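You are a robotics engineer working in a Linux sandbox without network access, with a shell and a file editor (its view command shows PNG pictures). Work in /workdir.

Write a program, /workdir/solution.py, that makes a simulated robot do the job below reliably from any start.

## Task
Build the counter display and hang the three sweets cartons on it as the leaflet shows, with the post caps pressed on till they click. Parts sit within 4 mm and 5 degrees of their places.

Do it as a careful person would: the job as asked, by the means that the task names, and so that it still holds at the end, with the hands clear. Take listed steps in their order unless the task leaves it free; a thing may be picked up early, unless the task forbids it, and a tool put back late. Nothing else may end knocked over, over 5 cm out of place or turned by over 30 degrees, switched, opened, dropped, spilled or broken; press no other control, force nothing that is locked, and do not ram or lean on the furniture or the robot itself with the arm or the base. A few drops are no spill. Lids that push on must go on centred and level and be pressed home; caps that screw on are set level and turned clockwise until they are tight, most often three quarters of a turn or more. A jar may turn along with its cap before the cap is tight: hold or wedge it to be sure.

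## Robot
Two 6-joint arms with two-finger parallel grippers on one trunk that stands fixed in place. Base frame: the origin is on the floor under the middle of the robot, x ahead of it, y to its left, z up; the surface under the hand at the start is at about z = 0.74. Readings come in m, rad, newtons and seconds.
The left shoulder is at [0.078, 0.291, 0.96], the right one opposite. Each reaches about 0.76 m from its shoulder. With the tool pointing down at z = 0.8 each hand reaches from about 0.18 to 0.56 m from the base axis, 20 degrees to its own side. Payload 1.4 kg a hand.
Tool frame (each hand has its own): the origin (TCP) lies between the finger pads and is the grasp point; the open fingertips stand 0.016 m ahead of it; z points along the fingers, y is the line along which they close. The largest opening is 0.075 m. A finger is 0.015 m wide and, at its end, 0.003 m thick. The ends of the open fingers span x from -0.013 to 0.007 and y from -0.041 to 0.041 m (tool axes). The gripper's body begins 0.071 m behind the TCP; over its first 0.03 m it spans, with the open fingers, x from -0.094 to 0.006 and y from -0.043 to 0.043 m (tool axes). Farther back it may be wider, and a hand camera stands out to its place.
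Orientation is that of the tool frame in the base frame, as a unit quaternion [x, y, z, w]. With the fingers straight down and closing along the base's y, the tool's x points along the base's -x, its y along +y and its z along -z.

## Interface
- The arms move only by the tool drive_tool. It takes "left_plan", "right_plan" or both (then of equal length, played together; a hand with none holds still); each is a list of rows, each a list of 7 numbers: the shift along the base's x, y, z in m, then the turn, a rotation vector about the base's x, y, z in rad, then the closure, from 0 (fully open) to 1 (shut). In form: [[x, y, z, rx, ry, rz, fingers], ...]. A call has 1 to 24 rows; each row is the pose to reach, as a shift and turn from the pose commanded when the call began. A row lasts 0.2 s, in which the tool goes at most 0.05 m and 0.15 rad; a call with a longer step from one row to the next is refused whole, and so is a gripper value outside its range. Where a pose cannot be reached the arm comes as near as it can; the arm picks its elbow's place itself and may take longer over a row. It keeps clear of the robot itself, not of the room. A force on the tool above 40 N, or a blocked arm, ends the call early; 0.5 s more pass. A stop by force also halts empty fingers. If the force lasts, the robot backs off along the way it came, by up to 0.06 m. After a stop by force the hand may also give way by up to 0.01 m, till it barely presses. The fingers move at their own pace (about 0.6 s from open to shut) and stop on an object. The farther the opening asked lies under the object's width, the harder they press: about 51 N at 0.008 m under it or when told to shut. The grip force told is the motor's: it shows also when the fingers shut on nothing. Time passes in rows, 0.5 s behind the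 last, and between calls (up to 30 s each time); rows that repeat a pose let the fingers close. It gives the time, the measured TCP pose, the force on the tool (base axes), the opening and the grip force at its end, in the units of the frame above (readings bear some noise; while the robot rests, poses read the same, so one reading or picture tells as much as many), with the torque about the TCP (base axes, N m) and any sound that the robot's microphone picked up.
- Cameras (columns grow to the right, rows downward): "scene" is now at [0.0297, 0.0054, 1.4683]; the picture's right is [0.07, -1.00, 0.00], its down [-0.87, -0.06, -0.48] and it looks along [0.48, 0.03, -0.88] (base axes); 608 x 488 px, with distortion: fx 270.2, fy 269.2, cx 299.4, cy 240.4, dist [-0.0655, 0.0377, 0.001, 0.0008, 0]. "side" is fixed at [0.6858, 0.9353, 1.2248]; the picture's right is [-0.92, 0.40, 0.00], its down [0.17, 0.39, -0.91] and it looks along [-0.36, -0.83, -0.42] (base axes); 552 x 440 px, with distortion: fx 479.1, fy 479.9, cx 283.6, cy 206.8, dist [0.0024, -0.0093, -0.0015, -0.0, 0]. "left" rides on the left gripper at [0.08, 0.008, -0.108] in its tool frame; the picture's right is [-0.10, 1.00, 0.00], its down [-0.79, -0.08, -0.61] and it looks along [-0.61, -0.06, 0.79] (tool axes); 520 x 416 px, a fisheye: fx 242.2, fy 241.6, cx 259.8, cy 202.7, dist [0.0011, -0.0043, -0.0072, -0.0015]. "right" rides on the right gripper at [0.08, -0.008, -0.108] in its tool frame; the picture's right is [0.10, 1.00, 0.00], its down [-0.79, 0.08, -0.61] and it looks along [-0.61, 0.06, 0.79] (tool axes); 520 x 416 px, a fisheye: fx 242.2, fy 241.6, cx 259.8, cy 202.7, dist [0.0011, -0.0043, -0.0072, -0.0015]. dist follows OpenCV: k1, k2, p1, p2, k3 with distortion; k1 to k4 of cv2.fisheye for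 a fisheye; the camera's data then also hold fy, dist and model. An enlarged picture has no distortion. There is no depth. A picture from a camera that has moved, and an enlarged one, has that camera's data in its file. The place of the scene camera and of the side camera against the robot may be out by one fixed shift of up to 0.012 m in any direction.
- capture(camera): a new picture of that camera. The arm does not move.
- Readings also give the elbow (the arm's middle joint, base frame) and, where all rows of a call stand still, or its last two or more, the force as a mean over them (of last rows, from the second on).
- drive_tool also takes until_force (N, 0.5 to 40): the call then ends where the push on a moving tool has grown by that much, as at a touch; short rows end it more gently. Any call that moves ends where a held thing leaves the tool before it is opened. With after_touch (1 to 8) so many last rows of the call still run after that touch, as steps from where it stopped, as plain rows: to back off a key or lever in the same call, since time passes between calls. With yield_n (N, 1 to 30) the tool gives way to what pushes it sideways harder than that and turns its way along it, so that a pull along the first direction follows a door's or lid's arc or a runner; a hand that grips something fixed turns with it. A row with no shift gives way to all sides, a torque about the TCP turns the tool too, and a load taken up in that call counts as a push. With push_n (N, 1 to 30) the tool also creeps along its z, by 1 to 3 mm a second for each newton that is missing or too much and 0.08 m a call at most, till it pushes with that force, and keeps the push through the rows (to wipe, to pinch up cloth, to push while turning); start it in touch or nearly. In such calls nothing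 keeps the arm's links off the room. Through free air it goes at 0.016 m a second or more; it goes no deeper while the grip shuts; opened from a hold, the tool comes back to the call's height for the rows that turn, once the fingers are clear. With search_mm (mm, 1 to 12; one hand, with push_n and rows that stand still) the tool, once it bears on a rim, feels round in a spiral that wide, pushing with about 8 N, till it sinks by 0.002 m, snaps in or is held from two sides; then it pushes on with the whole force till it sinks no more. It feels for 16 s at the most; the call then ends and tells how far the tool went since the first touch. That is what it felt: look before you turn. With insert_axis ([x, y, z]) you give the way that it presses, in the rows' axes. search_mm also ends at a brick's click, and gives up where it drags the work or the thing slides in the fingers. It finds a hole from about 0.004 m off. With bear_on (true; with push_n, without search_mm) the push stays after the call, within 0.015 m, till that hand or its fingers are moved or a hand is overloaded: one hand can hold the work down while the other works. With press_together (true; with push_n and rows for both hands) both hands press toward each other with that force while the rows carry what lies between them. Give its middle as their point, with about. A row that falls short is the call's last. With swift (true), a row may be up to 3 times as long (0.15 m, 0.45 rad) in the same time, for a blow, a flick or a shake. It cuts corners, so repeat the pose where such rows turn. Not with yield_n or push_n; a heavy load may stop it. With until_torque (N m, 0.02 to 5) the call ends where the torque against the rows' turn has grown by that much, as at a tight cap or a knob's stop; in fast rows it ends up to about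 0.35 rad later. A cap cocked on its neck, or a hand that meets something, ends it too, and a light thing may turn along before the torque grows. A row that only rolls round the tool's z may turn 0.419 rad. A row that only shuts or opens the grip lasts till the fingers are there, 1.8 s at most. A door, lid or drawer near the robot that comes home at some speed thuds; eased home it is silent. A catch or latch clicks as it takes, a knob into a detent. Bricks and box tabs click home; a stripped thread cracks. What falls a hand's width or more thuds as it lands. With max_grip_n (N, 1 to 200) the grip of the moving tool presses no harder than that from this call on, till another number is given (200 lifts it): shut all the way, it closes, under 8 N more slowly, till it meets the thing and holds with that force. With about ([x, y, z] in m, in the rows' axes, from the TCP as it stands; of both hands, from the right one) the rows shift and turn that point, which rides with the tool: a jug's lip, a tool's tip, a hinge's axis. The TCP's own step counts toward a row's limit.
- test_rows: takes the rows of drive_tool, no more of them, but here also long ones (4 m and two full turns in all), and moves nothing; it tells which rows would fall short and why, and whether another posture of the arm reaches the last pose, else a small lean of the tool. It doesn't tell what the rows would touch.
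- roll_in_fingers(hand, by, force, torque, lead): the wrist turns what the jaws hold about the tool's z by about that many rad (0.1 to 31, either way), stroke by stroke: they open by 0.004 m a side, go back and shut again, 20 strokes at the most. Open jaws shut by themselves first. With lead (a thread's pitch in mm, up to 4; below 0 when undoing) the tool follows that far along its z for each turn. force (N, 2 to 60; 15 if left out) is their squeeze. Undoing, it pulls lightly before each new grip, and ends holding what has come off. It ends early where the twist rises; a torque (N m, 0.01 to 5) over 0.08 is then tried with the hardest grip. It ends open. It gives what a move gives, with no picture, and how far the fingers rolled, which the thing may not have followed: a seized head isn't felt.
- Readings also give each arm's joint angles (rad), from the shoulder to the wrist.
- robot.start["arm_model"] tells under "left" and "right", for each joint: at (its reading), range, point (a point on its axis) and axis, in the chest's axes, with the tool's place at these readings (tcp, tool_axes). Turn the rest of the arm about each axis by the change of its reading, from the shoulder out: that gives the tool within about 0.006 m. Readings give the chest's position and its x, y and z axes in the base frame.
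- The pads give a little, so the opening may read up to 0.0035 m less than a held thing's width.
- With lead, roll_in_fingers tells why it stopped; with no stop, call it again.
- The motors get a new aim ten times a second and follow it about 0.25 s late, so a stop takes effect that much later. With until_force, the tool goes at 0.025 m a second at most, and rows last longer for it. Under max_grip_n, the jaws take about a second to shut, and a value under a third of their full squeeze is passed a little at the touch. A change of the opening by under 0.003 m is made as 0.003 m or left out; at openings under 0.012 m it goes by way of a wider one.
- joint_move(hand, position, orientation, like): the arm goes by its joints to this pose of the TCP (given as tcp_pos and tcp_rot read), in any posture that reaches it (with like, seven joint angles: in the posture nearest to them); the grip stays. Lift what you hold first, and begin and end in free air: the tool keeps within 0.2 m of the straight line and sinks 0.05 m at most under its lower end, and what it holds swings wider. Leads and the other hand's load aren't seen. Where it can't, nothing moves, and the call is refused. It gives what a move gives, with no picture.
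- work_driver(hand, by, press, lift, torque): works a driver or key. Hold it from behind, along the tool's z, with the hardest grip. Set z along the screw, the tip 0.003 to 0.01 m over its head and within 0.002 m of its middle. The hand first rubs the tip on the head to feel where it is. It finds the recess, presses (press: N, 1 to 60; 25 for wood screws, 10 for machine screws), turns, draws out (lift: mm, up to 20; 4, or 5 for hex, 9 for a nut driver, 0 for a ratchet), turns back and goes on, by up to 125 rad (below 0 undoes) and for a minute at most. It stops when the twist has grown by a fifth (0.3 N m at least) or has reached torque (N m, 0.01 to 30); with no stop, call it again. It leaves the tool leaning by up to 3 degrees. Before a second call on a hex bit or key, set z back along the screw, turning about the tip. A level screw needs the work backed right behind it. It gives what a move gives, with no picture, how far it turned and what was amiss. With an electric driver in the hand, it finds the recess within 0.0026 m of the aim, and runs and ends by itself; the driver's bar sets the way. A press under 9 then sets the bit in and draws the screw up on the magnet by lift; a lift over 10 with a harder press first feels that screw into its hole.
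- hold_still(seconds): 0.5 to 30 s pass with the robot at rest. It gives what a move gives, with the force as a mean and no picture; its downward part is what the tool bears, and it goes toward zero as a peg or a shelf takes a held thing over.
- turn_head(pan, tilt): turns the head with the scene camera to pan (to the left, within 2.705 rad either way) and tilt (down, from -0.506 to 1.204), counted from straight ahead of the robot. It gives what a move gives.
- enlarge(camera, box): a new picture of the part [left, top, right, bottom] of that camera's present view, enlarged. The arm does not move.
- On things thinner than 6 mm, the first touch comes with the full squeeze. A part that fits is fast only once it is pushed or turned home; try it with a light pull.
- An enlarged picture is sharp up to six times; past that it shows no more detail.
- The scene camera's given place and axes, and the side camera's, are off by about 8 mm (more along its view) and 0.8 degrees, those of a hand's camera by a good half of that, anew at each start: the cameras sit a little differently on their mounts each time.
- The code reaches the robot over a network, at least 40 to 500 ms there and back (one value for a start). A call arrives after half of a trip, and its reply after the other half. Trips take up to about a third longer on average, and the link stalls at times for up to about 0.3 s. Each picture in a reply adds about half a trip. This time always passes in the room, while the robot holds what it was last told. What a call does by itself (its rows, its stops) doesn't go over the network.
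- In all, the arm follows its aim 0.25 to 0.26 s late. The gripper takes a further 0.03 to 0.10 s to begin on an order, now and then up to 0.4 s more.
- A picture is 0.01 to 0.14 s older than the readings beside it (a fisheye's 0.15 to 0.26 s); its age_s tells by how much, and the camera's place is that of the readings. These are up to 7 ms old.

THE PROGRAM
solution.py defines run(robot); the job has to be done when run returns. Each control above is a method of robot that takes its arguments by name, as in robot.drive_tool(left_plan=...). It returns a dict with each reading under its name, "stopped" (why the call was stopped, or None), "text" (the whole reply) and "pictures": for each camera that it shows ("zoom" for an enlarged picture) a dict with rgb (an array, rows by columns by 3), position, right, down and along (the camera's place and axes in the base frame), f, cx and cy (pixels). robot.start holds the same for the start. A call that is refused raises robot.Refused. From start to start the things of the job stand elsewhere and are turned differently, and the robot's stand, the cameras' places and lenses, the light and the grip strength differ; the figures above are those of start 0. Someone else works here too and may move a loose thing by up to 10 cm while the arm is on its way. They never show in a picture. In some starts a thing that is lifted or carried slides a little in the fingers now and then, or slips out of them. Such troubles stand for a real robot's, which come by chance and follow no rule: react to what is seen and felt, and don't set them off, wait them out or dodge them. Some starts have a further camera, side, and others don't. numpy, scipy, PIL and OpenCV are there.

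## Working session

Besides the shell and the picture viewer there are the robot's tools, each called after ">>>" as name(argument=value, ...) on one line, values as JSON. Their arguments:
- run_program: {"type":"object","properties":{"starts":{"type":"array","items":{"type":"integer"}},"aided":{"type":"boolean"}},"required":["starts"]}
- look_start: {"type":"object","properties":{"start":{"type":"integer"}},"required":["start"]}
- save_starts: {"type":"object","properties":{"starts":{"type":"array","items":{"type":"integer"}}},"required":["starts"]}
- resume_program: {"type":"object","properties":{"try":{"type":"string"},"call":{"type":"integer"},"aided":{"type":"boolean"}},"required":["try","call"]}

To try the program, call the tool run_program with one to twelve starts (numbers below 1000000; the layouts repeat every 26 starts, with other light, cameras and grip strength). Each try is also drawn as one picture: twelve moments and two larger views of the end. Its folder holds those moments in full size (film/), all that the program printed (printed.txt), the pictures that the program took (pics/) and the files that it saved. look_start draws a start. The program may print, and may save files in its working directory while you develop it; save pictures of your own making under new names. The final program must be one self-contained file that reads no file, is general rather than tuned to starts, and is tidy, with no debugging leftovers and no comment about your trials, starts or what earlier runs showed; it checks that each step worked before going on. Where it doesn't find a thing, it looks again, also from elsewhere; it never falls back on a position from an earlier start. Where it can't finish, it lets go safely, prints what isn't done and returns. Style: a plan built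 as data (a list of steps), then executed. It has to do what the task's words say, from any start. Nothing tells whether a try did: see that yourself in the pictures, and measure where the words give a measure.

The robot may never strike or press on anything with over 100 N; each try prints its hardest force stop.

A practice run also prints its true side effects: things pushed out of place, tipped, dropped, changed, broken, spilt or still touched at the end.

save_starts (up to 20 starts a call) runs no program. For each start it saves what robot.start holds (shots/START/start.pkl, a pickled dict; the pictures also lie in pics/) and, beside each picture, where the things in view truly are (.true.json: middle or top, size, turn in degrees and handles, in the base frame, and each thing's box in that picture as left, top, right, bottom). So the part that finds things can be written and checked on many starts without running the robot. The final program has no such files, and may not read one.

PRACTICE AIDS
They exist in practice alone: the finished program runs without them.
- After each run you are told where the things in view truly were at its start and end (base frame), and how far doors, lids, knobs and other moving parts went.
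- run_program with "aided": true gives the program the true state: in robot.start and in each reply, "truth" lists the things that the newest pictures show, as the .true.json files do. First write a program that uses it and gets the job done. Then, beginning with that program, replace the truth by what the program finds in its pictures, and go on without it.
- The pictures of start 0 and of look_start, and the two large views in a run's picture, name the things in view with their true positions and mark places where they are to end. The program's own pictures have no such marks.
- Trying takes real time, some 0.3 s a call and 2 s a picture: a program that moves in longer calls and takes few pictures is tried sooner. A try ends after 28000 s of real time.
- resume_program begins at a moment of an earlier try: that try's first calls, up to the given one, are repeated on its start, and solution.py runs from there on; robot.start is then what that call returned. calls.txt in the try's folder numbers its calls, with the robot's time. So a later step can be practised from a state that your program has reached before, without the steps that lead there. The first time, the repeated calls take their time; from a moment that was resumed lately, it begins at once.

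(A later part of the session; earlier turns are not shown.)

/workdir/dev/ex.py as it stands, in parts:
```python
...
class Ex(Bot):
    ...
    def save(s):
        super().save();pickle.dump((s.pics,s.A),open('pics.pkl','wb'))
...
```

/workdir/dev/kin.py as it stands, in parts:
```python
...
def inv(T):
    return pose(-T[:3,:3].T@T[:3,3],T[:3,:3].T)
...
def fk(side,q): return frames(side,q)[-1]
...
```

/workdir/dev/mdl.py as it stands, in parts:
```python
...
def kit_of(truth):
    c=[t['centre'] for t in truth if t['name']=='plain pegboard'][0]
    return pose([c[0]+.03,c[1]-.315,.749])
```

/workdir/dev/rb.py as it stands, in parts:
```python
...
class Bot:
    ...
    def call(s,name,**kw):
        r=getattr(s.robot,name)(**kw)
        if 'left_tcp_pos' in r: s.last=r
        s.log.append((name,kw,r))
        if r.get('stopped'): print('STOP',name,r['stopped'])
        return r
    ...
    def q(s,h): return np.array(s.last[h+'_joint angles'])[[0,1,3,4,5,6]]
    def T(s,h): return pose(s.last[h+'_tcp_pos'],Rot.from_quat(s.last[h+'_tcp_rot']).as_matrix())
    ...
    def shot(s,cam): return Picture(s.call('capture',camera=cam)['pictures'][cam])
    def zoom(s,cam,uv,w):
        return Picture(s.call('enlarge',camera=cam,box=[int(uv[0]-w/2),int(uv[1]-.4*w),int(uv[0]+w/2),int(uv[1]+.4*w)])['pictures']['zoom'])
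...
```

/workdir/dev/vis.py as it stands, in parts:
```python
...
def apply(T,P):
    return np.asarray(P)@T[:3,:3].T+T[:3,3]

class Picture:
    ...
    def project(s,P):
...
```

View /workdir/start0/pics/000_scene.png

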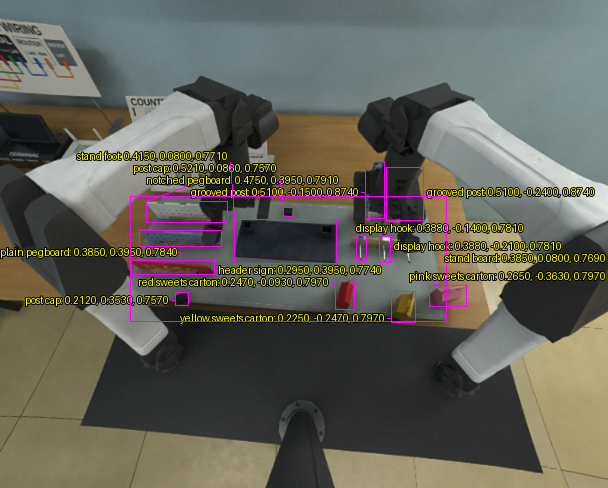

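View /workdir/start0/pics/000_side.png

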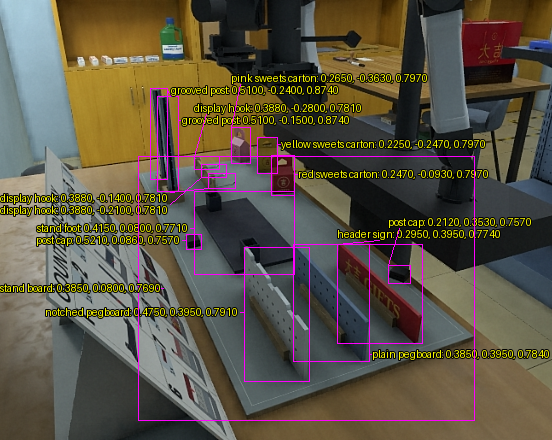

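```bash
cd /workdir; ls runs/003_start4/pics runs/007_start3/pics; cat dev/t4.py dev/show.py layouts.py mont.py; python layouts.py; cat shots/2/pics/000_scene.true.json | head -c 3500
```

```text
runs/003_start4/pics:
000_left.json
000_left.png
000_right.json
000_right.png
000_scene.json
000_scene.png
000_side.json
000_side.png
002_scene.json
002_scene.png
003_zoom.json
003_zoom.png
004_zoom.json
004_zoom.png
005_zoom.json
005_zoom.png
006_zoom.json
006_zoom.png
007_zoom.json
007_zoom.png
008_zoom.json
008_zoom.png
009_zoom.json
009_zoom.png

runs/007_start3/pics:
000_left.json
000_left.png
000_right.json
000_right.png
000_scene.json
000_scene.png
000_side.json
000_side.png
002_left.json
002_left.png
004_left.json
004_left.png
007_left.json
007_left.png
010_left.json
010_left.png
013_left.json
013_left.png
017_right.json
017_right.png
019_right.json
019_right.png
022_right.json
022_right.png
025_right.json
025_right.png
028_right.json
028_right.png
032_right.json
032_right.png
033_zoom.json
033_zoom.png
038_right.json
038_right.png
039_zoom.json
039_zoom.png
044_right.json
044_right.png
045_zoom.json
045_zoom.png
049_right.json
049_right.png
050_zoom.json
050_zoom.png
057_zoom.json
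057_zoom.png
064_right.json
064_right.png
065_zoom.json
065_zoom.png
071_left.json
071_left.png
072_zoom.json
072_zoom.png
073_zoom.json
073_zoom.png
074_zoom.json
074_zoom.png
078_left.json
078_left.png
079_zoom.json
079_zoom.png
080_zoom.json
080_zoom.png
081_zoom.json
081_zoom.png
085_left.json
085_left.png
086_zoom.json
086_zoom.png
087_zoom.json
087_zoom.png
088_zoom.json
088_zoom.png
092_left.json
092_left.png
093_zoom.json
093_zoom.png
094_zoom.json
094_zoom.png
095_zoom.json
095_zoom.png
100_left.json
100_left.png
101_zoom.json
101_zoom.png
104_left.json
104_left.png
106_zoom.json
106_zoom.png
109_left.json
109_left.png
110_zoom.json
110_zoom.png
115_left.json
115_left.png
116_zoom.json
116_zoom.png
121_left.json
121_left.png
122_zoom.json
122_zoom.png
124_left.json
124_left.png
125_zoom.json
125_zoom.png
128_left.json
128_left.png
129_zoom.json
129_zoom.png
130_zoom.json
130_zoom.png
142_right.json
142_right.png
143_zoom.json
143_zoom.png
150_right.json
150_right.png
151_zoom.json
151_zoom.png
152_zoom.json
152_zoom.png
153_zoom.json
153_zoom.png
158_zoom.json
158_zoom.png
from mdl import *
import pickle,sys
from scipy.optimize import least_squares
np.set_printoptions(precision=2,suppress=True,linewidth=170)
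AX=[Z,Y,Y,Y,X,Z]
def gravity(h,q):
    F=frames(h,q);s=1 if h=='left' else -1
    ms=[(1,1.2,apply(F[1],[0,0,.13])),(2,1.0,apply(F[2],[.12,0,.05])),(3,.45,apply(F[3],[0.01,0,-.06])),(4,.4,apply(F[4],[0,0,-.035])),(5,.6,apply(F[5],[-.04,0,-.085]))]
    O=[f[:3,3] for f in F];O[5]=O[4]
    A=[-s*Z,F[1][:3,1],F[2][:3,1],F[3][:3,1],s*F[4][:3,0],s*F[4][:3,2]]
    return np.array([sum(np.cross(c-O[j],-Z*9.81*m)@A[j] for k,m,c in ms if k>=j) for j in range(6)])
if __name__=='__main__':
 for run in sys.argv[1:]:
  data=pickle.load(open(run+'.pkl','rb'))
  for h in ('left','right'):
    d=[x for x in data if x[0]==h and x[6]>60]
    qs=np.array([ik(h,x[2]) for x in d]);G=np.array([gravity(h,q) for q in qs])
    prev=np.vstack([qs[:1],qs[:-1]]);sg=np.sign(qs-prev)
    for use in ('oeB','oeBg','oeBgs','oeBgb','oeBgk','oeBgc','oeBgbs'):
        def un(x):
            out={};i=0
            for k in use:
                n=12 if k=='c' else 6
                out[k]=x[i:i+n];i+=n
            return out
        sig=dict(o=[.05]*6,e=[.004]*3+[.007]*3,g=[.01,.005,.005,.01,.01,.01],s=[.01]*6,b=[.005]*6,k=[.02]*6,B=[.01]*3+[.03]*3,c=[.02]*12)
        S=np.concatenate([sig[k] for k in use])
        def res(x,raw=False):
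            p=un(x*S);R=[]
            for i,(dd,q) in enumerate(zip(d,qs)):
                qq=q+p['o']+p.get('g',0)*G[i]+p.get('s',0)*np.tanh(G[i]/0.05)+p.get('b',0)*sg[i]+p.get('k',0)*(q-[0,.5,1.5,1,1.57,0])
                if 'c' in p: qq=qq+p['c'][:6]*np.sin(q)+p['c'][6:]*np.cos(q)
                T=fk(h,qq)@twist(p['e'])
                if 'B' in p: T=pose([0,0,.96])@twist(p['B'])@pose([0,0,-.96])@T
                e=untwist(inv(dd[3])@T)
                R.append(e if raw else np.linalg.cholesky(dd[4]).T@e)
            return np.array(R) if raw else np.r_[np.concatenate(R),x]
        r=least_squares(res,np.zeros(len(S)),loss='soft_l1',f_scale=2);e=res(r.x,True)
        print(run,h,use,'chi2/n %.1f'%(2*r.cost/6/len(d)),1.48*np.median(abs(e[:,:3]),0)*1000,1.48*np.degrees(np.median(abs(e[:,3:]),0)))
        if use in('oeBgbs',):
            for k,v in un(r.x*S).items(): print('     ',k,np.degrees(v) if k not in 'eB' else np.r_[v[:3]*1000,np.degrees(v[3:])])
import sys,pickle
from ex import *
run=sys.argv[1];pics,A=pickle.load(open(f'../runs/{run}/pics.pkl','rb'))
names=sys.argv[4:]
if not names: print(list(pics));sys.exit()
ims=[]
for n in names:
    if n not in pics: continue
    im=(255*(pics[n]['p'].rgb[:,:,::-1]/255.)**0.65).astype(np.uint8);k=float(sys.argv[3])
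    im=cv2.resize(im,None,fx=k,fy=k,interpolation=cv2.INTER_AREA if k<1 else cv2.INTER_CUBIC);cv2.putText(im,n,(3,14),0,.5,(0,255,255));ims.append(im)
tile(ims,int(sys.argv[2]),'/tmp/a.png')
import json,glob,pickle
for i in range(26):
    th={}
    for f in sorted(glob.glob(f'shots/{i}/pics/*.true.json')):
        for t in json.load(open(f))['things']:
            th[(t['name'],tuple(t.get('centre',t.get('top',()))))]=t
    s=pickle.load(open(f'shots/{i}/start.pkl','rb'))
    print('== start',i,'side' in s['pictures'],s['left_tcp_pos'],s['right_tcp_pos'],s['head pan, tilt'])
    for k in sorted(th):
        t=th[k]
        n=t['name']
        if 'carton' in n or 'cap' in n or n in('plain pegboard','stand foot','leaflet') or 'yaw' not in t:
            print('   ',n[:10].ljust(10),k[1],t.get('yaw'),t.get('tilt'), t if 'yaw' not in t else '')
import sys,cv2,numpy as np
# usage: mont.py out cols scale files...
out,cols,sc=sys.argv[1],int(sys.argv[2]),float(sys.argv[3])
ims=[cv2.imread(f) for f in sys.argv[4:]]
ims=[cv2.resize(i,None,fx=sc,fy=sc,interpolation=cv2.INTER_CUBIC if sc>=1 else cv2.INTER_AREA) for i in ims]
for i,f in zip(ims,sys.argv[4:]): cv2.putText(i,f.split('/')[-1][:-4],(3,12),0,0.45,(0,255,255),1)
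h=max(i.shape[0] for i in ims);w=max(i.shape[1] for i in ims)
rows=(len(ims)+cols-1)//cols
M=np.zeros((rows*h,cols*w,3),np.uint8)
for k,i in enumerate(ims):
    M[k//cols*h:k//cols*h+i.shape[0],k%cols*w:k%cols*w+i.shape[1]]=i
cv2.imwrite(out,M)
== start 0 True [0.3, 0.1479, 1.0147] [0.3064, -0.133, 1.0152] [0.072, 1.07]
    pink sweet (0.265, -0.363, 0.797) 104.0 0 
    plain pegb (0.385, 0.395, 0.784) -90.0 0 
    post cap   (0.212, 0.353, 0.757) 118.0 0 
    post cap   (0.521, 0.086, 0.757) 89.0 0 
    red sweets (0.247, -0.093, 0.797) 167.0 0 
    stand foot (0.415, 0.08, 0.771) -90.0 0 
    yellow swe (0.225, -0.247, 0.797) -20.0 0 
== start 1 True [0.2845, 0.1757, 1.0148] [0.271, -0.4462, 1.0128] [0.044, 1.0]
    pink sweet (0.42, -0.447, 0.757) 17.0 90 
    plain pegb (0.435, 0.395, 0.784) -90.0 0 
    post cap   (0.288, -0.047, 0.757) -104.0 0 
    post cap   (0.299, 0.426, 0.757) -103.0 0 
    red sweets (0.295, 0.19, 0.797) 35.0 0 
    stand foot (0.465, 0.08, 0.771) -90.0 0 
    yellow swe (0.351, -0.086, 0.797) 58.0 0 
== start 2 True [0.2587, 0.4599, 1.0132] [0.26, -0.4598, 1.0128] [0.269, 1.065]
    pink sweet (0.357, -0.115, 0.797) -62.0 0 
    plain pegb (0.485, 0.395, 0.784) -90.0 0 
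    post cap   (0.366, -0.178, 0.757) -135.0 0 
    post cap   (0.407, -0.018, 0.757) -99.0 0 
    red sweets (0.41, 0.144, 0.797) -95.0 0 
    yellow swe (0.741, -0.229, 0.757) 74.0 90 
== start 3 True [0.2773, 0.433, 1.0118] [0.2381, -0.4867, 1.0149] [-0.047, 0.806]
    pink sweet (0.362, -0.038, 0.797) 61.0 0 
    plain pegb (0.485, 0.395, 0.784) -90.0 0 
    post cap   (0.348, 0.436, 0.757) 10.0 0 
    post cap   (0.664, -0.127, 0.757) -67.0 0 
    red sweets (0.32, -0.336, 0.797) 100.0 0 
    yellow swe (0.409, -0.287, 0.797) -116.0 0 
== start 4 True [0.3075, 0.3004, 1.0147] [0.3044, -0.4177, 1.0145] [-0.227, 1.035]
    leaflet    (0.695, 0.258, 0.873) -89.0 0 
    orange lea (0.49, 0.574, 0.743) None None {'name': 'orange lead', 'centre': [0.49, 0.574, 0.743], 'corners': [[0.445, 0.619, 0.742], [0.445, 0.529, 0.742], [0.574, 0.546, 0.747], [0.574, 0.602, 0.747]], 'top_z': 0.747, 'box': [78, 188, 131, 204]}
    pink sweet (0.315, -0.51, 0.797) -65.0 0 
    plain pegb (0.385, 0.245, 0.784) -90.0 0 
    post cap   (0.245, -0.064, 0.757) -176.0 0 
    post cap   (0.256, -0.179, 0.757) 92.0 0 
    red sweets (0.448, -0.501, 0.797) -118.0 0 
    yellow swe (0.537, -0.199, 0.797) 106.0 0 
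== start 5 True [0.2586, 0.0899, 1.0152] [0.2864, -0.1729, 1.0147] [0.108, 1.087]
    pink sweet (0.502, -0.313, 0.797) -97.0 0 
    plain pegb (0.385, 0.395, 0.784) -90.0 0 
    post cap   (0.218, 0.153, 0.757) -113.0 0 
    post cap   (0.289, 0.23, 0.757) 118.0 0 
    red sweets (0.284, -0.366, 0.797) 105.0 0 
    stand foot (0.415, 0.08, 0.771) -90.0 0 
    yellow swe (0.224, -0.274, 0.797) -35.0 0 
== start 6 True [0.299, 0.1477, 1.015] [0.3037, -0.1402, 1.0152] [0.126, 1.08]
    pink sweet (0.267, -0.353, 0.797) 2.0 0 
    plain pegb (0.385, 0.395, 0.784) -90.0 0 
    post cap   (0.213, -0.083, 0.757) -140.0 0 
    post cap   (0.581, -0.02, 0.752) -79.0 90 
    red sweets (0.274, 0.002, 0.797) -138.0 0 
    stand foot (0.415, 0.08, 0.771) -90.0 0 
    yellow swe (0.291, -0.078, 0.797) -61.0 0 
== start 7 True [0.2601, 0.0811, 1.0152] [0.306, -0.1332, 1.0147] [0.134, 1.068]
    pink sweet (0.525, -0.316, 0.797) -159.0 0 
    plain pegb (0.385, 0.395, 0.784) -90.0 0 
    post cap   (0.187, 0.374, 0.752) 87.0 90 
    post cap   (0.479, -0.196, 0.757) -37.0 0 
    red sweets (0.246, -0.052, 0.797) 55.0 0 
    stand foot (0.415, 0.08, 0.771) -90.0 0 
    yellow swe (0.357, -0.326, 0.797) 6.0 0 
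== start 8 True [0.2961, 0.1543, 1.0148] [0.28, -0.4312, 1.0121] [0.175, 1.063]
    pink sweet (0.571, -0.28, 0.797) 152.0 0 
    plain pegb (0.485, 0.445, 0.784) -90.0 0 
    post cap   (0.301, 0.246, 0.755) 53.0 27 
    post cap   (0.371, -0.025, 0.757) -91.0 0 
    red sweets (0.403, -0.08, 0.797) -18.0 0 
    stand foot (0.515, 0.13, 0.771) -90.0 0 
    yellow swe (0.393, 0.054, 0.797) -150.0 0 
== start 9 True [0.2993, 0.3965, 1.0119] [0.3254, -0.2241, 1.015] [-0.077, 0.873]
    pink sweet (0.361, -0.469, 0.797) -75.0 0 
    plain pegb (0.485, 0.295, 0.784) -90.0 0 
    post cap   (0.411, -0.143, 0.757) 12.0 0 
    post cap   (0.624, 0.025, 0.757) -149.0 0 
    red sweets (0.5, -0.461, 0.797) -157.0 0 
    stand foot (0.515, -0.02, 0.771) -90.0 0 
    yellow swe (0.394, -0.281, 0.797) -23.0 0 
== start 10 True [0.2574, 0.0935, 1.0148] [0.245, -0.4809, 1.0135] [0.241, 1.011]
    pink sweet (0.589, -0.368, 0.797) -62.0 0 
    plain pegb (0.435, 0.345, 0.784) -90.0 0 
    post cap   (0.271, -0.008, 0.757) -90.0 0 
    post cap   (0.285, 0.301, 0.757) 132.0 0 
    red sweets (0.287, -0.082, 0.797) -38.0 0 
    stand foot (0.465, 0.03, 0.771) -90.0 0 
    yellow swe (0.587, -0.122, 0.797) 20.0 0 
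== start 11 True [0.3074, 0.2998, 1.0152] [0.1982, -0.5209, 1.0154] [-0.143, 1.047]
    orange lea (0.49, 0.574, 0.743) None None {'name': 'orange lead', 'centre': [0.49, 0.574, 0.743], 'corners': [[0.445, 0.619, 0.742], [0.445, 0.529, 0.742], [0.574, 0.546, 0.747], [0.574, 0.602, 0.747]], 'top_z': 0.747, 'box': [17, 406, 137, 442]}
    pink sweet (0.468, -0.472, 0.797) 131.0 0 
    plain pegb (0.385, 0.245, 0.784) -90.0 0 
    post cap   (0.258, 0.202, 0.757) -128.0 0 
    post cap   (0.537, -0.163, 0.757) -102.0 0 
    red sweets (0.292, -0.179, 0.797) 69.0 0 
    yellow swe (0.332, -0.485, 0.797) -41.0 0 
== start 12 True [0.2681, 0.0516, 1.0152] [0.2243, -0.4975, 1.0141] [0.063, 1.014]
    pink sweet (0.303, -0.268, 0.797) -160.0 0 
    plain pegb (0.435, 0.345, 0.784) -90.0 0 
    post cap   (0.303, 0.362, 0.757) 176.0 0 
    post cap   (0.35, -0.205, 0.757) 56.0 0 
    red sweets (0.284, -0.178, 0.797) -180.0 0 
    stand foot (0.465, 0.03, 0.771) -90.0 0 
    yellow swe (0.481, -0.392, 0.797) -46.0 0 
== start 13 True [0.267, 0.0606, 1.0147] [0.3105, -0.2434, 1.0151] [-0.086, 0.998]
    pink sweet (0.4, -0.539, 0.757) -176.0 90 
    plain pegb (0.435, 0.295, 0.784) -90.0 0 
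    post cap   (0.282, 0.161, 0.757) 83.0 0 
    post cap   (0.292, 0.067, 0.757) -169.0 0 
    red sweets (0.324, -0.408, 0.797) 138.0 0 
    stand foot (0.465, -0.02, 0.771) -90.0 0 
    yellow swe (0.327, -0.031, 0.797) -75.0 0 
== start 14 True [0.3044, 0.1368, 1.0149] [0.2485, -0.478, 1.014] [0.031, 0.953]
    pink sweet (0.285, -0.274, 0.797) 150.0 0 
    plain pegb (0.385, 0.345, 0.784) -90.0 0 
    post cap   (0.293, 0.101, 0.757) -73.0 0 
    post cap   (0.572, 0.048, 0.754) 137.0 23 
    red sweets (0.545, -0.12, 0.797) 29.0 0 
    stand foot (0.415, 0.03, 0.771) -90.0 0 
    yellow swe (0.496, -0.348, 0.797) 159.0 0 
== start 15 True [0.2876, 0.1714, 1.0148] [0.2707, -0.4457, 1.0131] [0.136, 1.068]
    pink sweet (0.296, -0.305, 0.797) 79.0 0 
    plain pegb (0.435, 0.445, 0.784) -90.0 0 
    post cap   (0.356, 0.242, 0.757) -50.0 0 
    post cap   (0.566, -0.017, 0.757) 150.0 0 
    red sweets (0.262, -0.024, 0.797) -10.0 0 
    stand foot (0.465, 0.13, 0.771) -90.0 0 
    yellow swe (0.335, 0.021, 0.797) 136.0 0 
== start 16 True [0.2619, 0.0796, 1.0149] [0.2389, -0.4855, 1.0131] [-0.096, 1.023]
    pink sweet (0.242, -0.3, 0.797) -114.0 0 
    plain pegb (0.385, 0.345, 0.784) -90.0 0 
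    post cap   (0.285, 0.184, 0.757) -16.0 0 
    post cap   (0.55, -0.148, 0.757) 148.0 0 
    red sweets (0.267, -0.027, 0.797) 176.0 0 
    stand foot (0.415, 0.03, 0.771) -90.0 0 
    yellow swe (0.32, -0.496, 0.757) 156.0 90 
== start 17 True [0.2694, 0.0484, 1.0149] [0.2943, -0.2629, 1.0148] [0.049, 1.016]
    pink sweet (0.681, -0.253, 0.757) -90.0 90 
    plain pegb (0.435, 0.345, 0.784) -90.0 0 
    post cap   (0.244, -0.244, 0.752) 91.0 26 
    post cap   (0.342, -0.165, 0.757) 117.0 0 
    red sweets (0.528, -0.378, 0.797) 46.0 0 
    stand foot (0.465, 0.03, 0.771) -90.0 0 
    yellow swe (0.286, -0.071, 0.797) 145.0 0 
== start 18 True [0.2794, 0.4338, 1.0126] [0.3208, -0.2302, 1.0149] [0.187, 1.049]
    orange lea (0.49, 0.724, 0.743) None None {'name': 'orange lead', 'centre': [0.49, 0.724, 0.743], 'corners': [[0.445, 0.769, 0.742], [0.445, 0.679, 0.742], [0.574, 0.696, 0.747], [0.574, 0.752, 0.747]], 'top_z': 0.747, 'box': [52, 403, 166, 442]}
    pink sweet (0.41, -0.33, 0.797) -5.0 0 
    plain pegb (0.385, 0.395, 0.784) -90.0 0 
    post cap   (0.332, 0.439, 0.757) 12.0 0 
    post cap   (0.533, -0.099, 0.757) -51.0 0 
    red sweets (0.3, -0.293, 0.797) -95.0 0 
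    stand foot (0.415, 0.08, 0.771) -90.0 0 
    yellow swe (0.216, -0.104, 0.797) -29.0 0 
== start 19 True [0.3261, 0.2675, 1.0148] [0.2881, -0.418, 1.0132] [0.127, 1.091]
    leaflet    (0.646, 0.408, 0.873) -93.0 0 
    pink sweet (0.256, -0.196, 0.797) -84.0 0 
    plain pegb (0.335, 0.445, 0.784) -90.0 0 
    post cap   (0.19, 0.22, 0.757) -49.0 0 
    post cap   (0.463, 0.225, 0.757) 146.0 0 
    red sweets (0.574, -0.015, 0.757) -114.0 90 
    stand foot (0.365, 0.13, 0.771) -90.0 0 
    yellow swe (0.265, -0.395, 0.757) -157.0 90 
== start 20 True [0.3077, 0.2996, 1.0157] [0.2185, -0.5016, 1.0153] [0.026, 1.07]
    pink sweet (0.523, -0.382, 0.797) 2.0 0 
    plain pegb (0.435, 0.345, 0.784) -90.0 0 
    post cap   (0.295, -0.35, 0.757) 145.0 0 
    post cap   (0.358, 0.014, 0.757) 77.0 0 
    red sweets (0.279, -0.095, 0.797) 93.0 0 
    stand foot (0.465, 0.03, 0.771) -90.0 0 
    yellow swe (0.42, -0.376, 0.797) -5.0 0 
== start 21 True [0.2677, 0.0568, 1.015] [0.3254, -0.2841, 1.0149] [-0.138, 0.998]
    pink sweet (0.326, -0.115, 0.797) -178.0 0 
    plain pegb (0.435, 0.245, 0.784) -90.0 0 
    post cap   (0.246, -0.055, 0.753) 9.0 24 
    post cap   (0.345, 0.001, 0.757) -79.0 0 
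    red sweets (0.324, -0.19, 0.797) -93.0 0 
    stand foot (0.465, -0.07, 0.771) -90.0 0 
    yellow swe (0.293, -0.362, 0.797) 147.0 0 
== start 22 True [0.2663, 0.0644, 1.0149] [0.2242, -0.4977, 1.0136] [0.031, 0.972]
    pink sweet (0.487, -0.414, 0.797) -158.0 0 
    plain pegb (0.385, 0.295, 0.784) -90.0 0 
    post cap   (0.219, 0.19, 0.757) -48.0 0 
    post cap   (0.293, -0.011, 0.757) -2.0 0 
    red sweets (0.29, -0.307, 0.797) -69.0 0 
    stand foot (0.415, -0.02, 0.771) -90.0 0 
    yellow swe (0.261, -0.076, 0.797) -161.0 0 
== start 23 True [0.2605, 0.0816, 1.0149] [0.2391, -0.4844, 1.0149] [-0.051, 0.988]
    pink sweet (0.338, -0.39, 0.797) -145.0 0 
    plain pegb (0.435, 0.345, 0.784) -90.0 0 
    post cap   (0.277, -0.048, 0.757) 112.0 0 
    post cap   (0.308, 0.016, 0.757) -171.0 0 
    red sweets (0.308, -0.187, 0.797) -114.0 0 
    stand foot (0.465, 0.03, 0.771) -90.0 0 
    yellow swe (0.263, -0.337, 0.797) -52.0 0 
== start 24 True [0.307, 0.1307, 1.0145] [0.2621, -0.4572, 1.0135] [0.208, 1.114]
    pink sweet (0.341, 0.009, 0.797) -130.0 0 
    plain pegb (0.435, 0.445, 0.784) -90.0 0 
    post cap   (0.339, -0.17, 0.757) 103.0 0 
    post cap   (0.369, 0.111, 0.757) 85.0 0 
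    red sweets (0.589, -0.029, 0.797) -92.0 0 
    stand foot (0.465, 0.13, 0.771) -90.0 0 
    yellow swe (0.262, -0.125, 0.797) 155.0 0 
== start 25 True [0.2713, 0.0325, 1.0141] [0.3051, -0.2497, 1.015] [-0.15, 0.951]
    pink sweet (0.386, -0.529, 0.757) 146.0 90 
    plain pegb (0.485, 0.295, 0.784) -90.0 0 
    post cap   (0.359, 0.252, 0.757) -156.0 0 
    post cap   (0.368, -0.102, 0.757) -115.0 0 
    red sweets (0.36, -0.319, 0.797) 168.0 0 
    stand foot (0.515, -0.02, 0.771) -90.0 0 
    yellow swe (0.35, -0.489, 0.794) -106.0 14 
{"time_s": 0.0, "things": [{"name": "grooved post", "centre": [0.61, -0.15, 0.874], "size": [0.024, 0.02, 0.25], "yaw": -90.0, "tilt": 0, "foot_top_z": [0.749, 0.999], "box": [386, 154, 422, 211]}, {"name": "grooved post", "centre": [0.61, -0.24, 0.874], "size": [0.024, 0.02, 0.25], "yaw": -90.0, "tilt": 0, "foot_top_z": [0.749, 0.999], "box": [413, 160, 457, 217]}, {"name": "plain pegboard", "centre": [0.485, 0.395, 0.784], "size": [0.228, 0.006, 0.07], "yaw": -90.0, "tilt": 0, "foot_top_z": [0.749, 0.819], "box": [188, 185, 257, 214]}, {"name": "notched pegboard", "centre": [0.575, 0.395, 0.791], "size": [0.228, 0.006, 0.085], "yaw": -90.0, "tilt": 0, "foot_top_z": [0.749, 0.834], "box": [199, 162, 265, 194]}, {"name": "header sign", "centre": [0.395, 0.395, 0.774], "size": [0.228, 0.006, 0.05], "yaw": -90.0, "tilt": 0, "foot_top_z": [0.749, 0.799], "box": [177, 210, 247, 236]}, {"name": "display hook", "centre": [0.488, -0.14, 0.781], "size": [0.02, 0.068, 0.044], "yaw": -90.0, "tilt": 1, "foot_top_z": [0.758, 0.803], "box": [380, 223, 391, 246]}, {"name": "red sweets carton", "centre": [0.41, 0.144, 0.797], "size": [0.052, 0.034, 0.096], "yaw": -95.0, "tilt": 0, "foot_top_z": [0.749, 0.845], "box": [279, 223, 299, 248]}, {"name":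 "display hook", "centre": [0.488, -0.21, 0.781], "size": [0.02, 0.068, 0.044], "yaw": -90.0, "tilt": 1, "foot_top_z": [0.758, 0.803], "box": [401, 228, 414, 252]}, {"name": "yellow sweets carton", "centre": [0.741, -0.229, 0.757], "size": [0.052, 0.034, 0.096], "yaw": 74.0, "tilt": 90, "foot_top_z": [0.74, 0.774], "box": [402, 177, 424, 202]}, {"name": "display hook", "centre": [0.488, -0.28, 0.781], "size": [0.02, 0.068, 0.044], "yaw": -90.0, "tilt": 1, "foot_top_z": [0.758, 0.803], "box": [423, 234, 436, 257]}, {"name": "pink sweets carton", "centre": [0.357, -0.115, 0.797], "size": [0.052, 0.034, 0.096], "yaw": -62.0, "tilt": 0, "foot_top_z": [0.749, 0.845], "box": [358, 261, 386, 283]}, {"name": "post cap", "centre": [0.407, -0.018, 0.757], "size": [0.029, 0.025, 0.015], "yaw": -99.0, "tilt": 0, "foot_top_z": [0.749, 0.764], "box": [334, 247, 346, 259]}, {"name": "post cap", "centre": [0.366, -0.178, 0.757], "size": [0.029, 0.025, 0.015], "yaw": -135.0, "tilt": 0, "foot_top_z": [0.749, 0.764], "box": [383, 271, 397, 285]}]}
```

```bash
cd /workdir; python mont.py /tmp/l.png 3 0.9 runs/003_start4/pics/00[3-9]_zoom.png; cd dev; python show.py 007_start3 3 1
```

```text
['hookA_w', 'hookA', 'hookC_w', 'hookC', 'cartA_w', 'cartA', 'cartB_w', 'cartB', 'push', 'posttop_w', 'posttop', 'g1', 'g1s', 'g1t', 'g2', 'g2s', 'g2t', 'g3', 'g3s', 'g3t', 'g4', 'g4s', 'g4t', 'fing0_w', 'fing0', 'fing1_w', 'fing1', 'fing2_w', 'fing2', 'capA_w', 'capA', 'capB_w', 'capB', 'capC_w', 'capC', 'capD_w', 'capD', 'capE', 'postA_w', 'postA', 'postB_w', 'postB', 'postC', 'postD', 'postE']
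```

View /tmp/l.png

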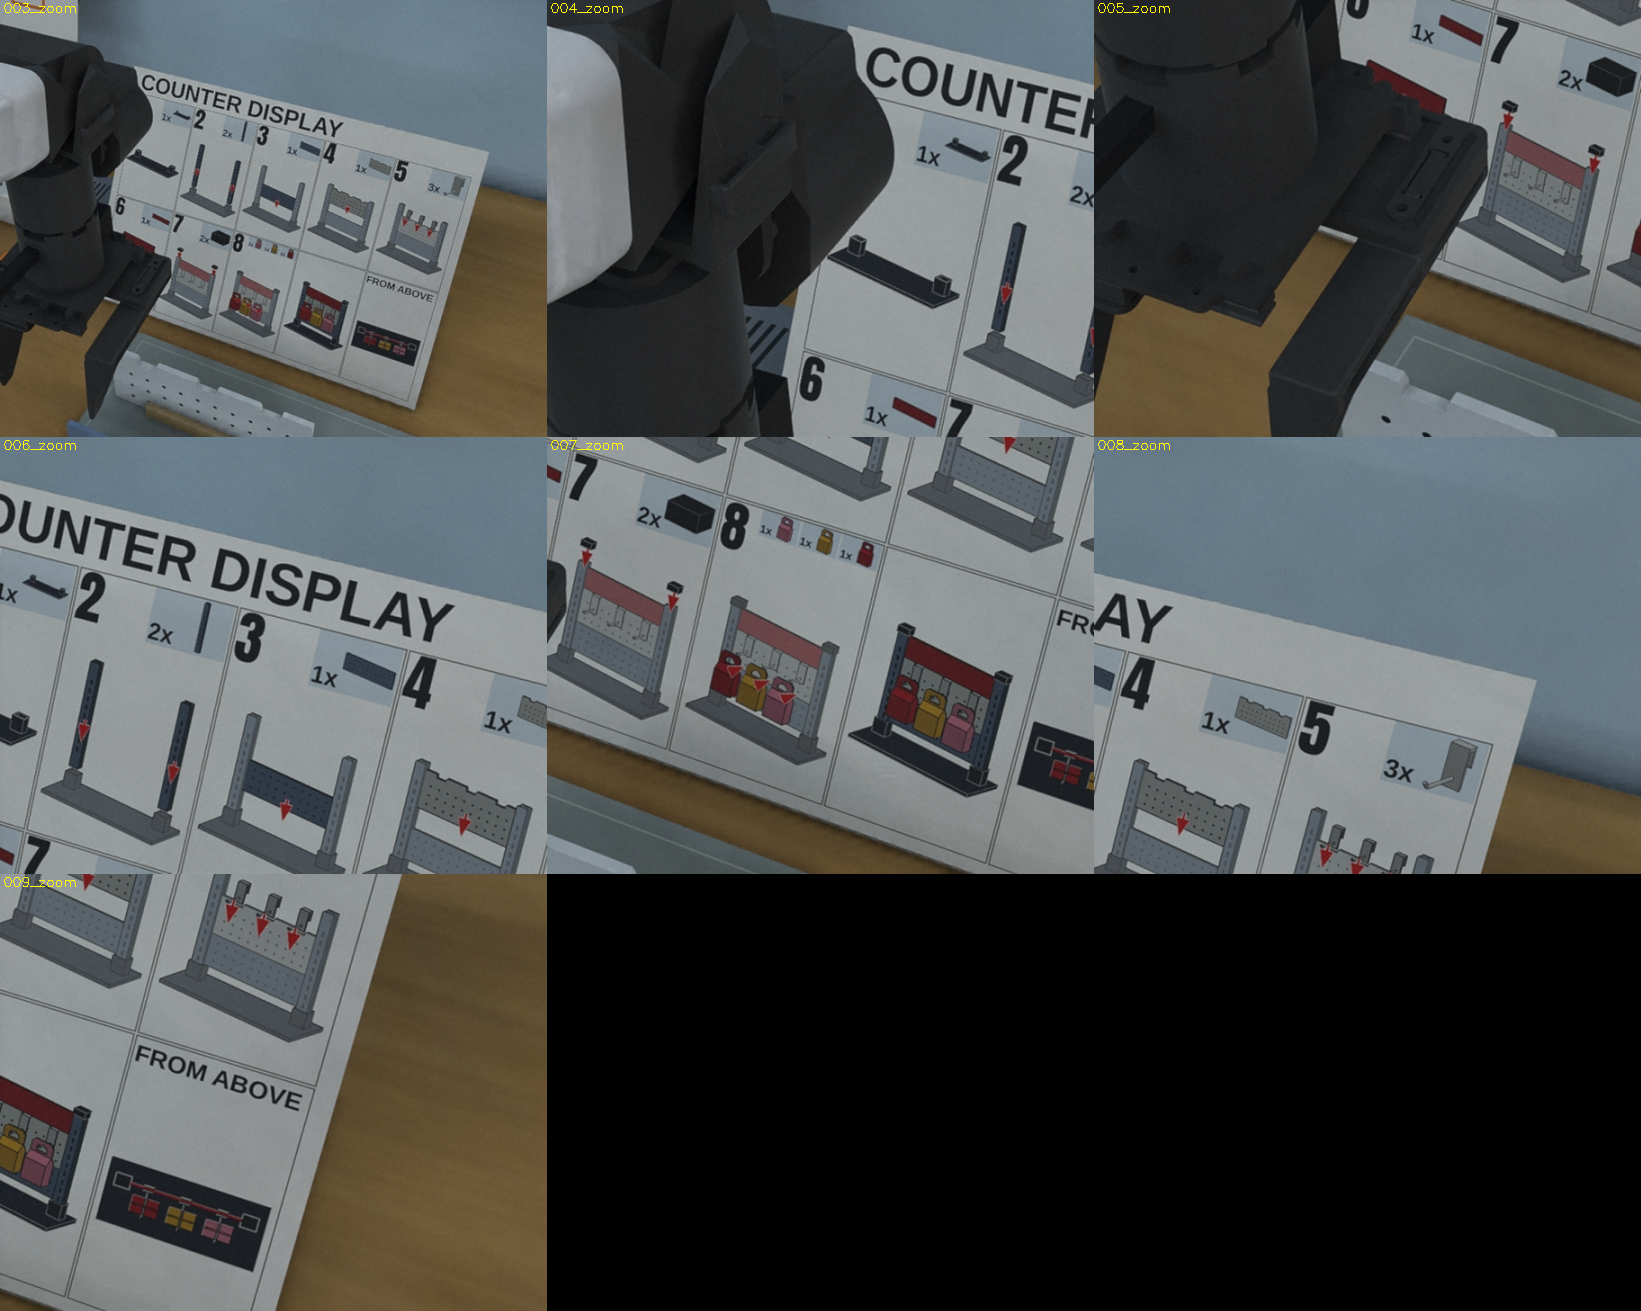

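```bash
cd /workdir/dev; python show.py 007_start3 4 0.85 hookA hookC cartA cartB posttop capA capB_w capC capD capE fing0_w fing2
```

```text
(no output)
```

View /tmp/a.png

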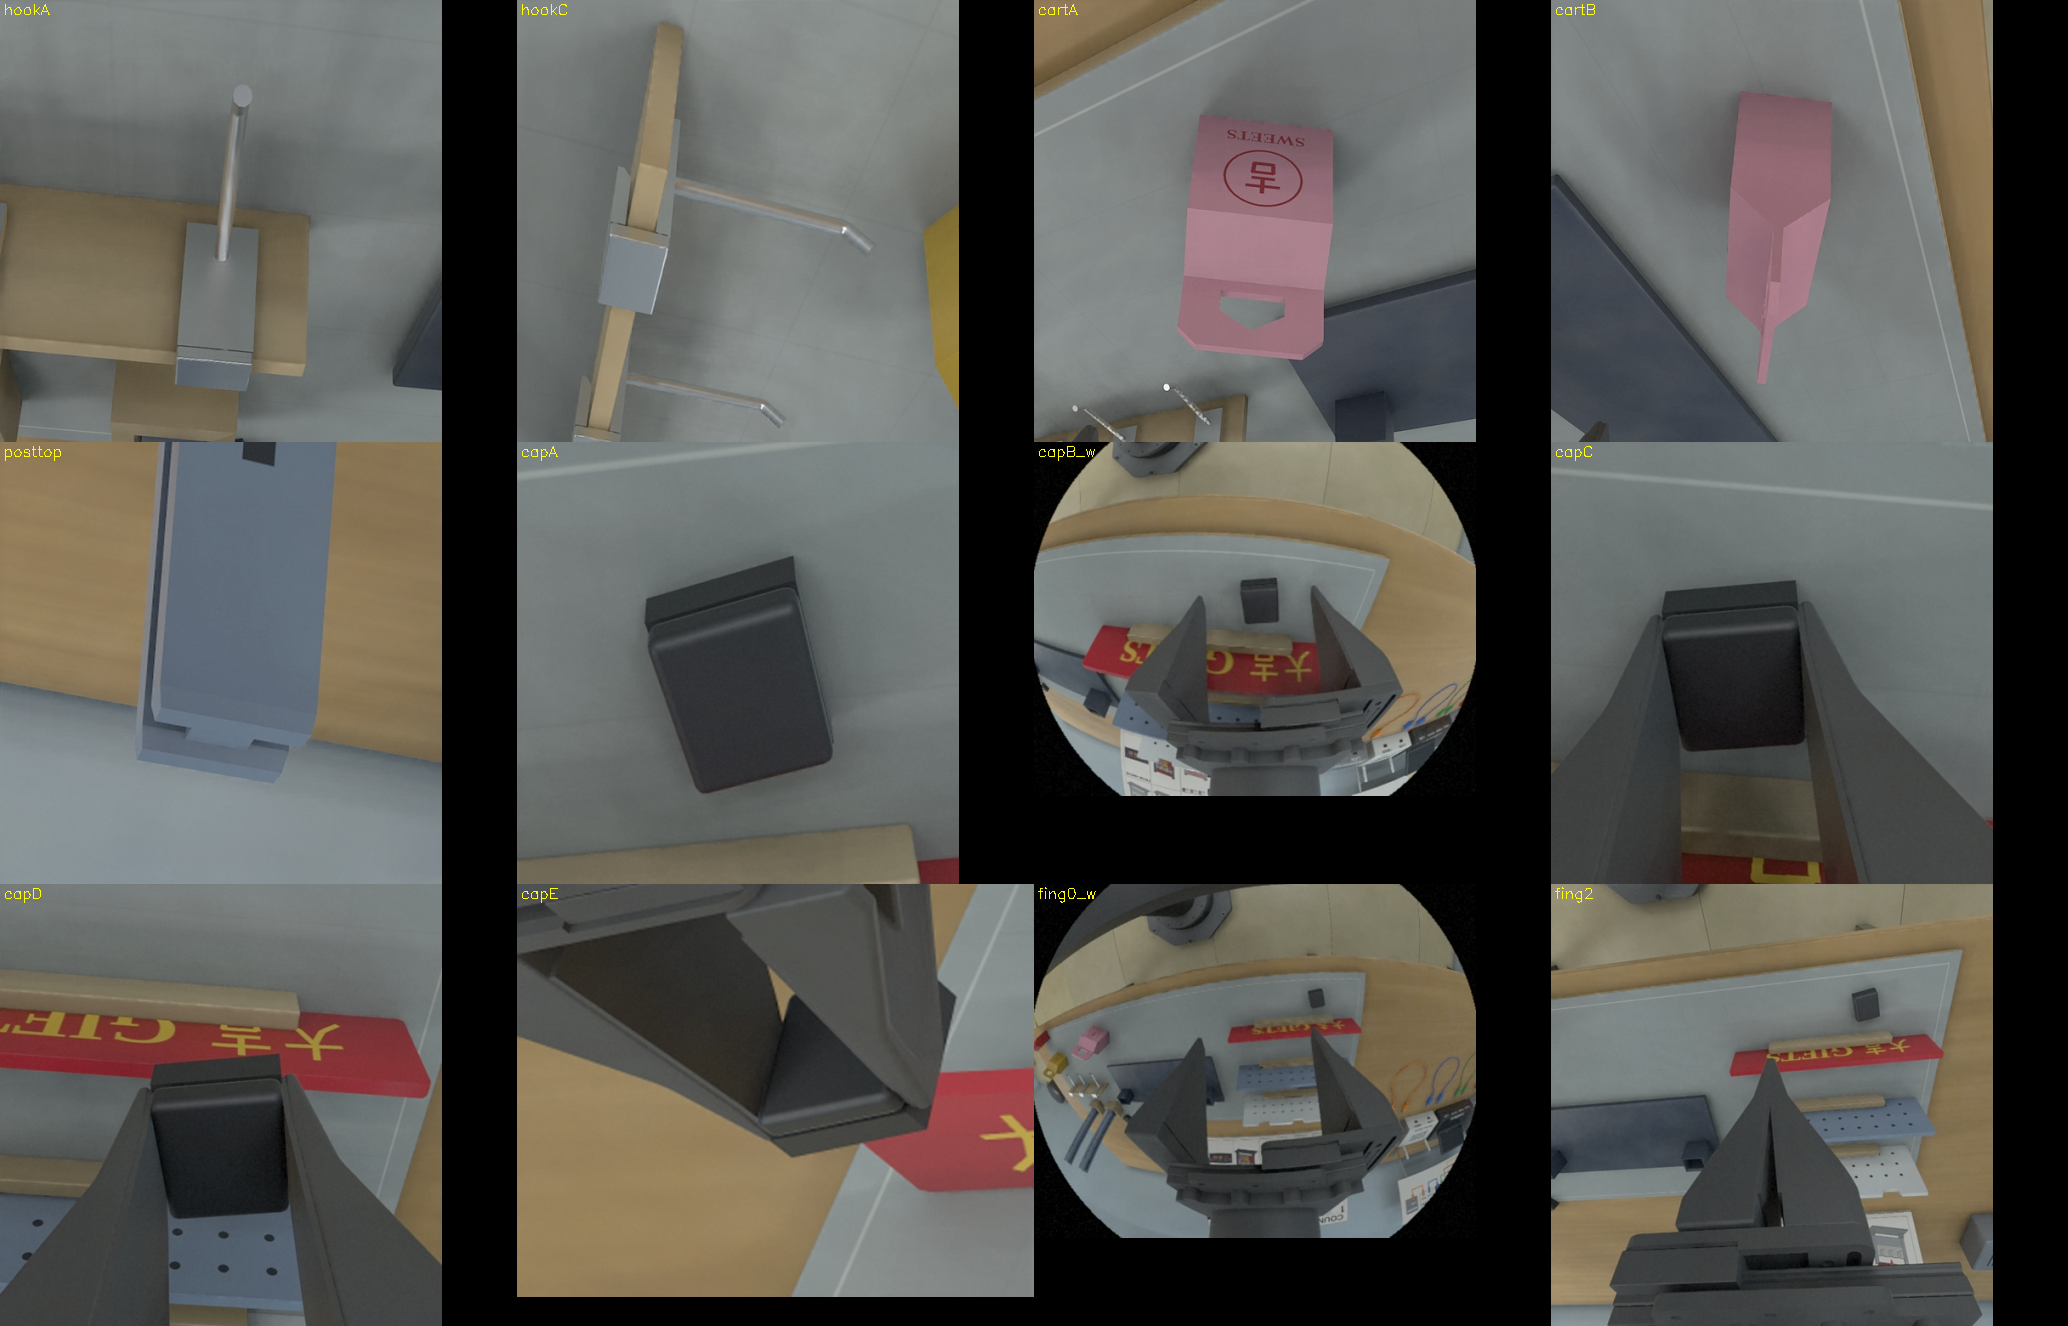

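```bash
cd /workdir
cat > solution.py <<'E'
import sys; sys.path.insert(0,'/workdir/dev')
from ex import *
def run(robot):
    b=Bot(robot)
    plans={}
    Ts={}
    for h,s in (('left',1),('right',-1)):
        q0=b.q(h);q1=np.array([-1.1,-0.05,1.55,1.35,np.pi/2,0])
        Ts[h]=[fk(h,q0+(q1-q0)*min(i/20,1)) for i in range(23)]
        T0=Ts[h][0]
        plans[h+'_plan']=[[*(T[:3,3]-T0[:3,3]).tolist(),*Rot.from_matrix(T[:3,:3]@T0[:3,:3].T).as_rotvec().tolist(),0] for T in Ts[h][1:]]
    r=b.call('drive_tool',**plans)
    b.call('turn_head',pan=0,tilt=0.95)
    p=b.shot('scene')
    truth=b.log[-1][2]['truth']
    K=kit_of(truth)
    def z(X,size):
        Pc=apply(inv(p.read)@K,np.array(X));uv=p.project(Pc);w=size*p.f[0]/Pc[2]
        return b.zoom('scene',np.clip(uv,[w/2,.4*w],[p.w-w/2,p.h-.4*w]),w)
    for x in (-.11,.14):
        for y in (-.42,-.14,.14,.42): z((x,y,.02),.38)
    z((.28,.33,.11),.4)
    for h in ('left','right'): b.shot(h)
    b.save()
E
python - <<'E'
import sys; sys.path.insert(0,'/workdir/dev')
from kin import *
for h in ('left','right'): print(fk(h,np.array([-1.1,-0.05,1.55,1.35,np.pi/2,0])).round(3))
E
```

```text
[[-0.434 -0.891  0.13   0.184]
 [-0.854  0.454  0.256  0.544]
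 [-0.287  0.    -0.958  1.058]
 [ 0.     0.     0.     1.   ]]
[[-0.434  0.891  0.13   0.184]
 [ 0.854  0.454 -0.256 -0.544]
 [-0.287  0.    -0.958  1.058]
 [ 0.     0.     0.     1.   ]]
```

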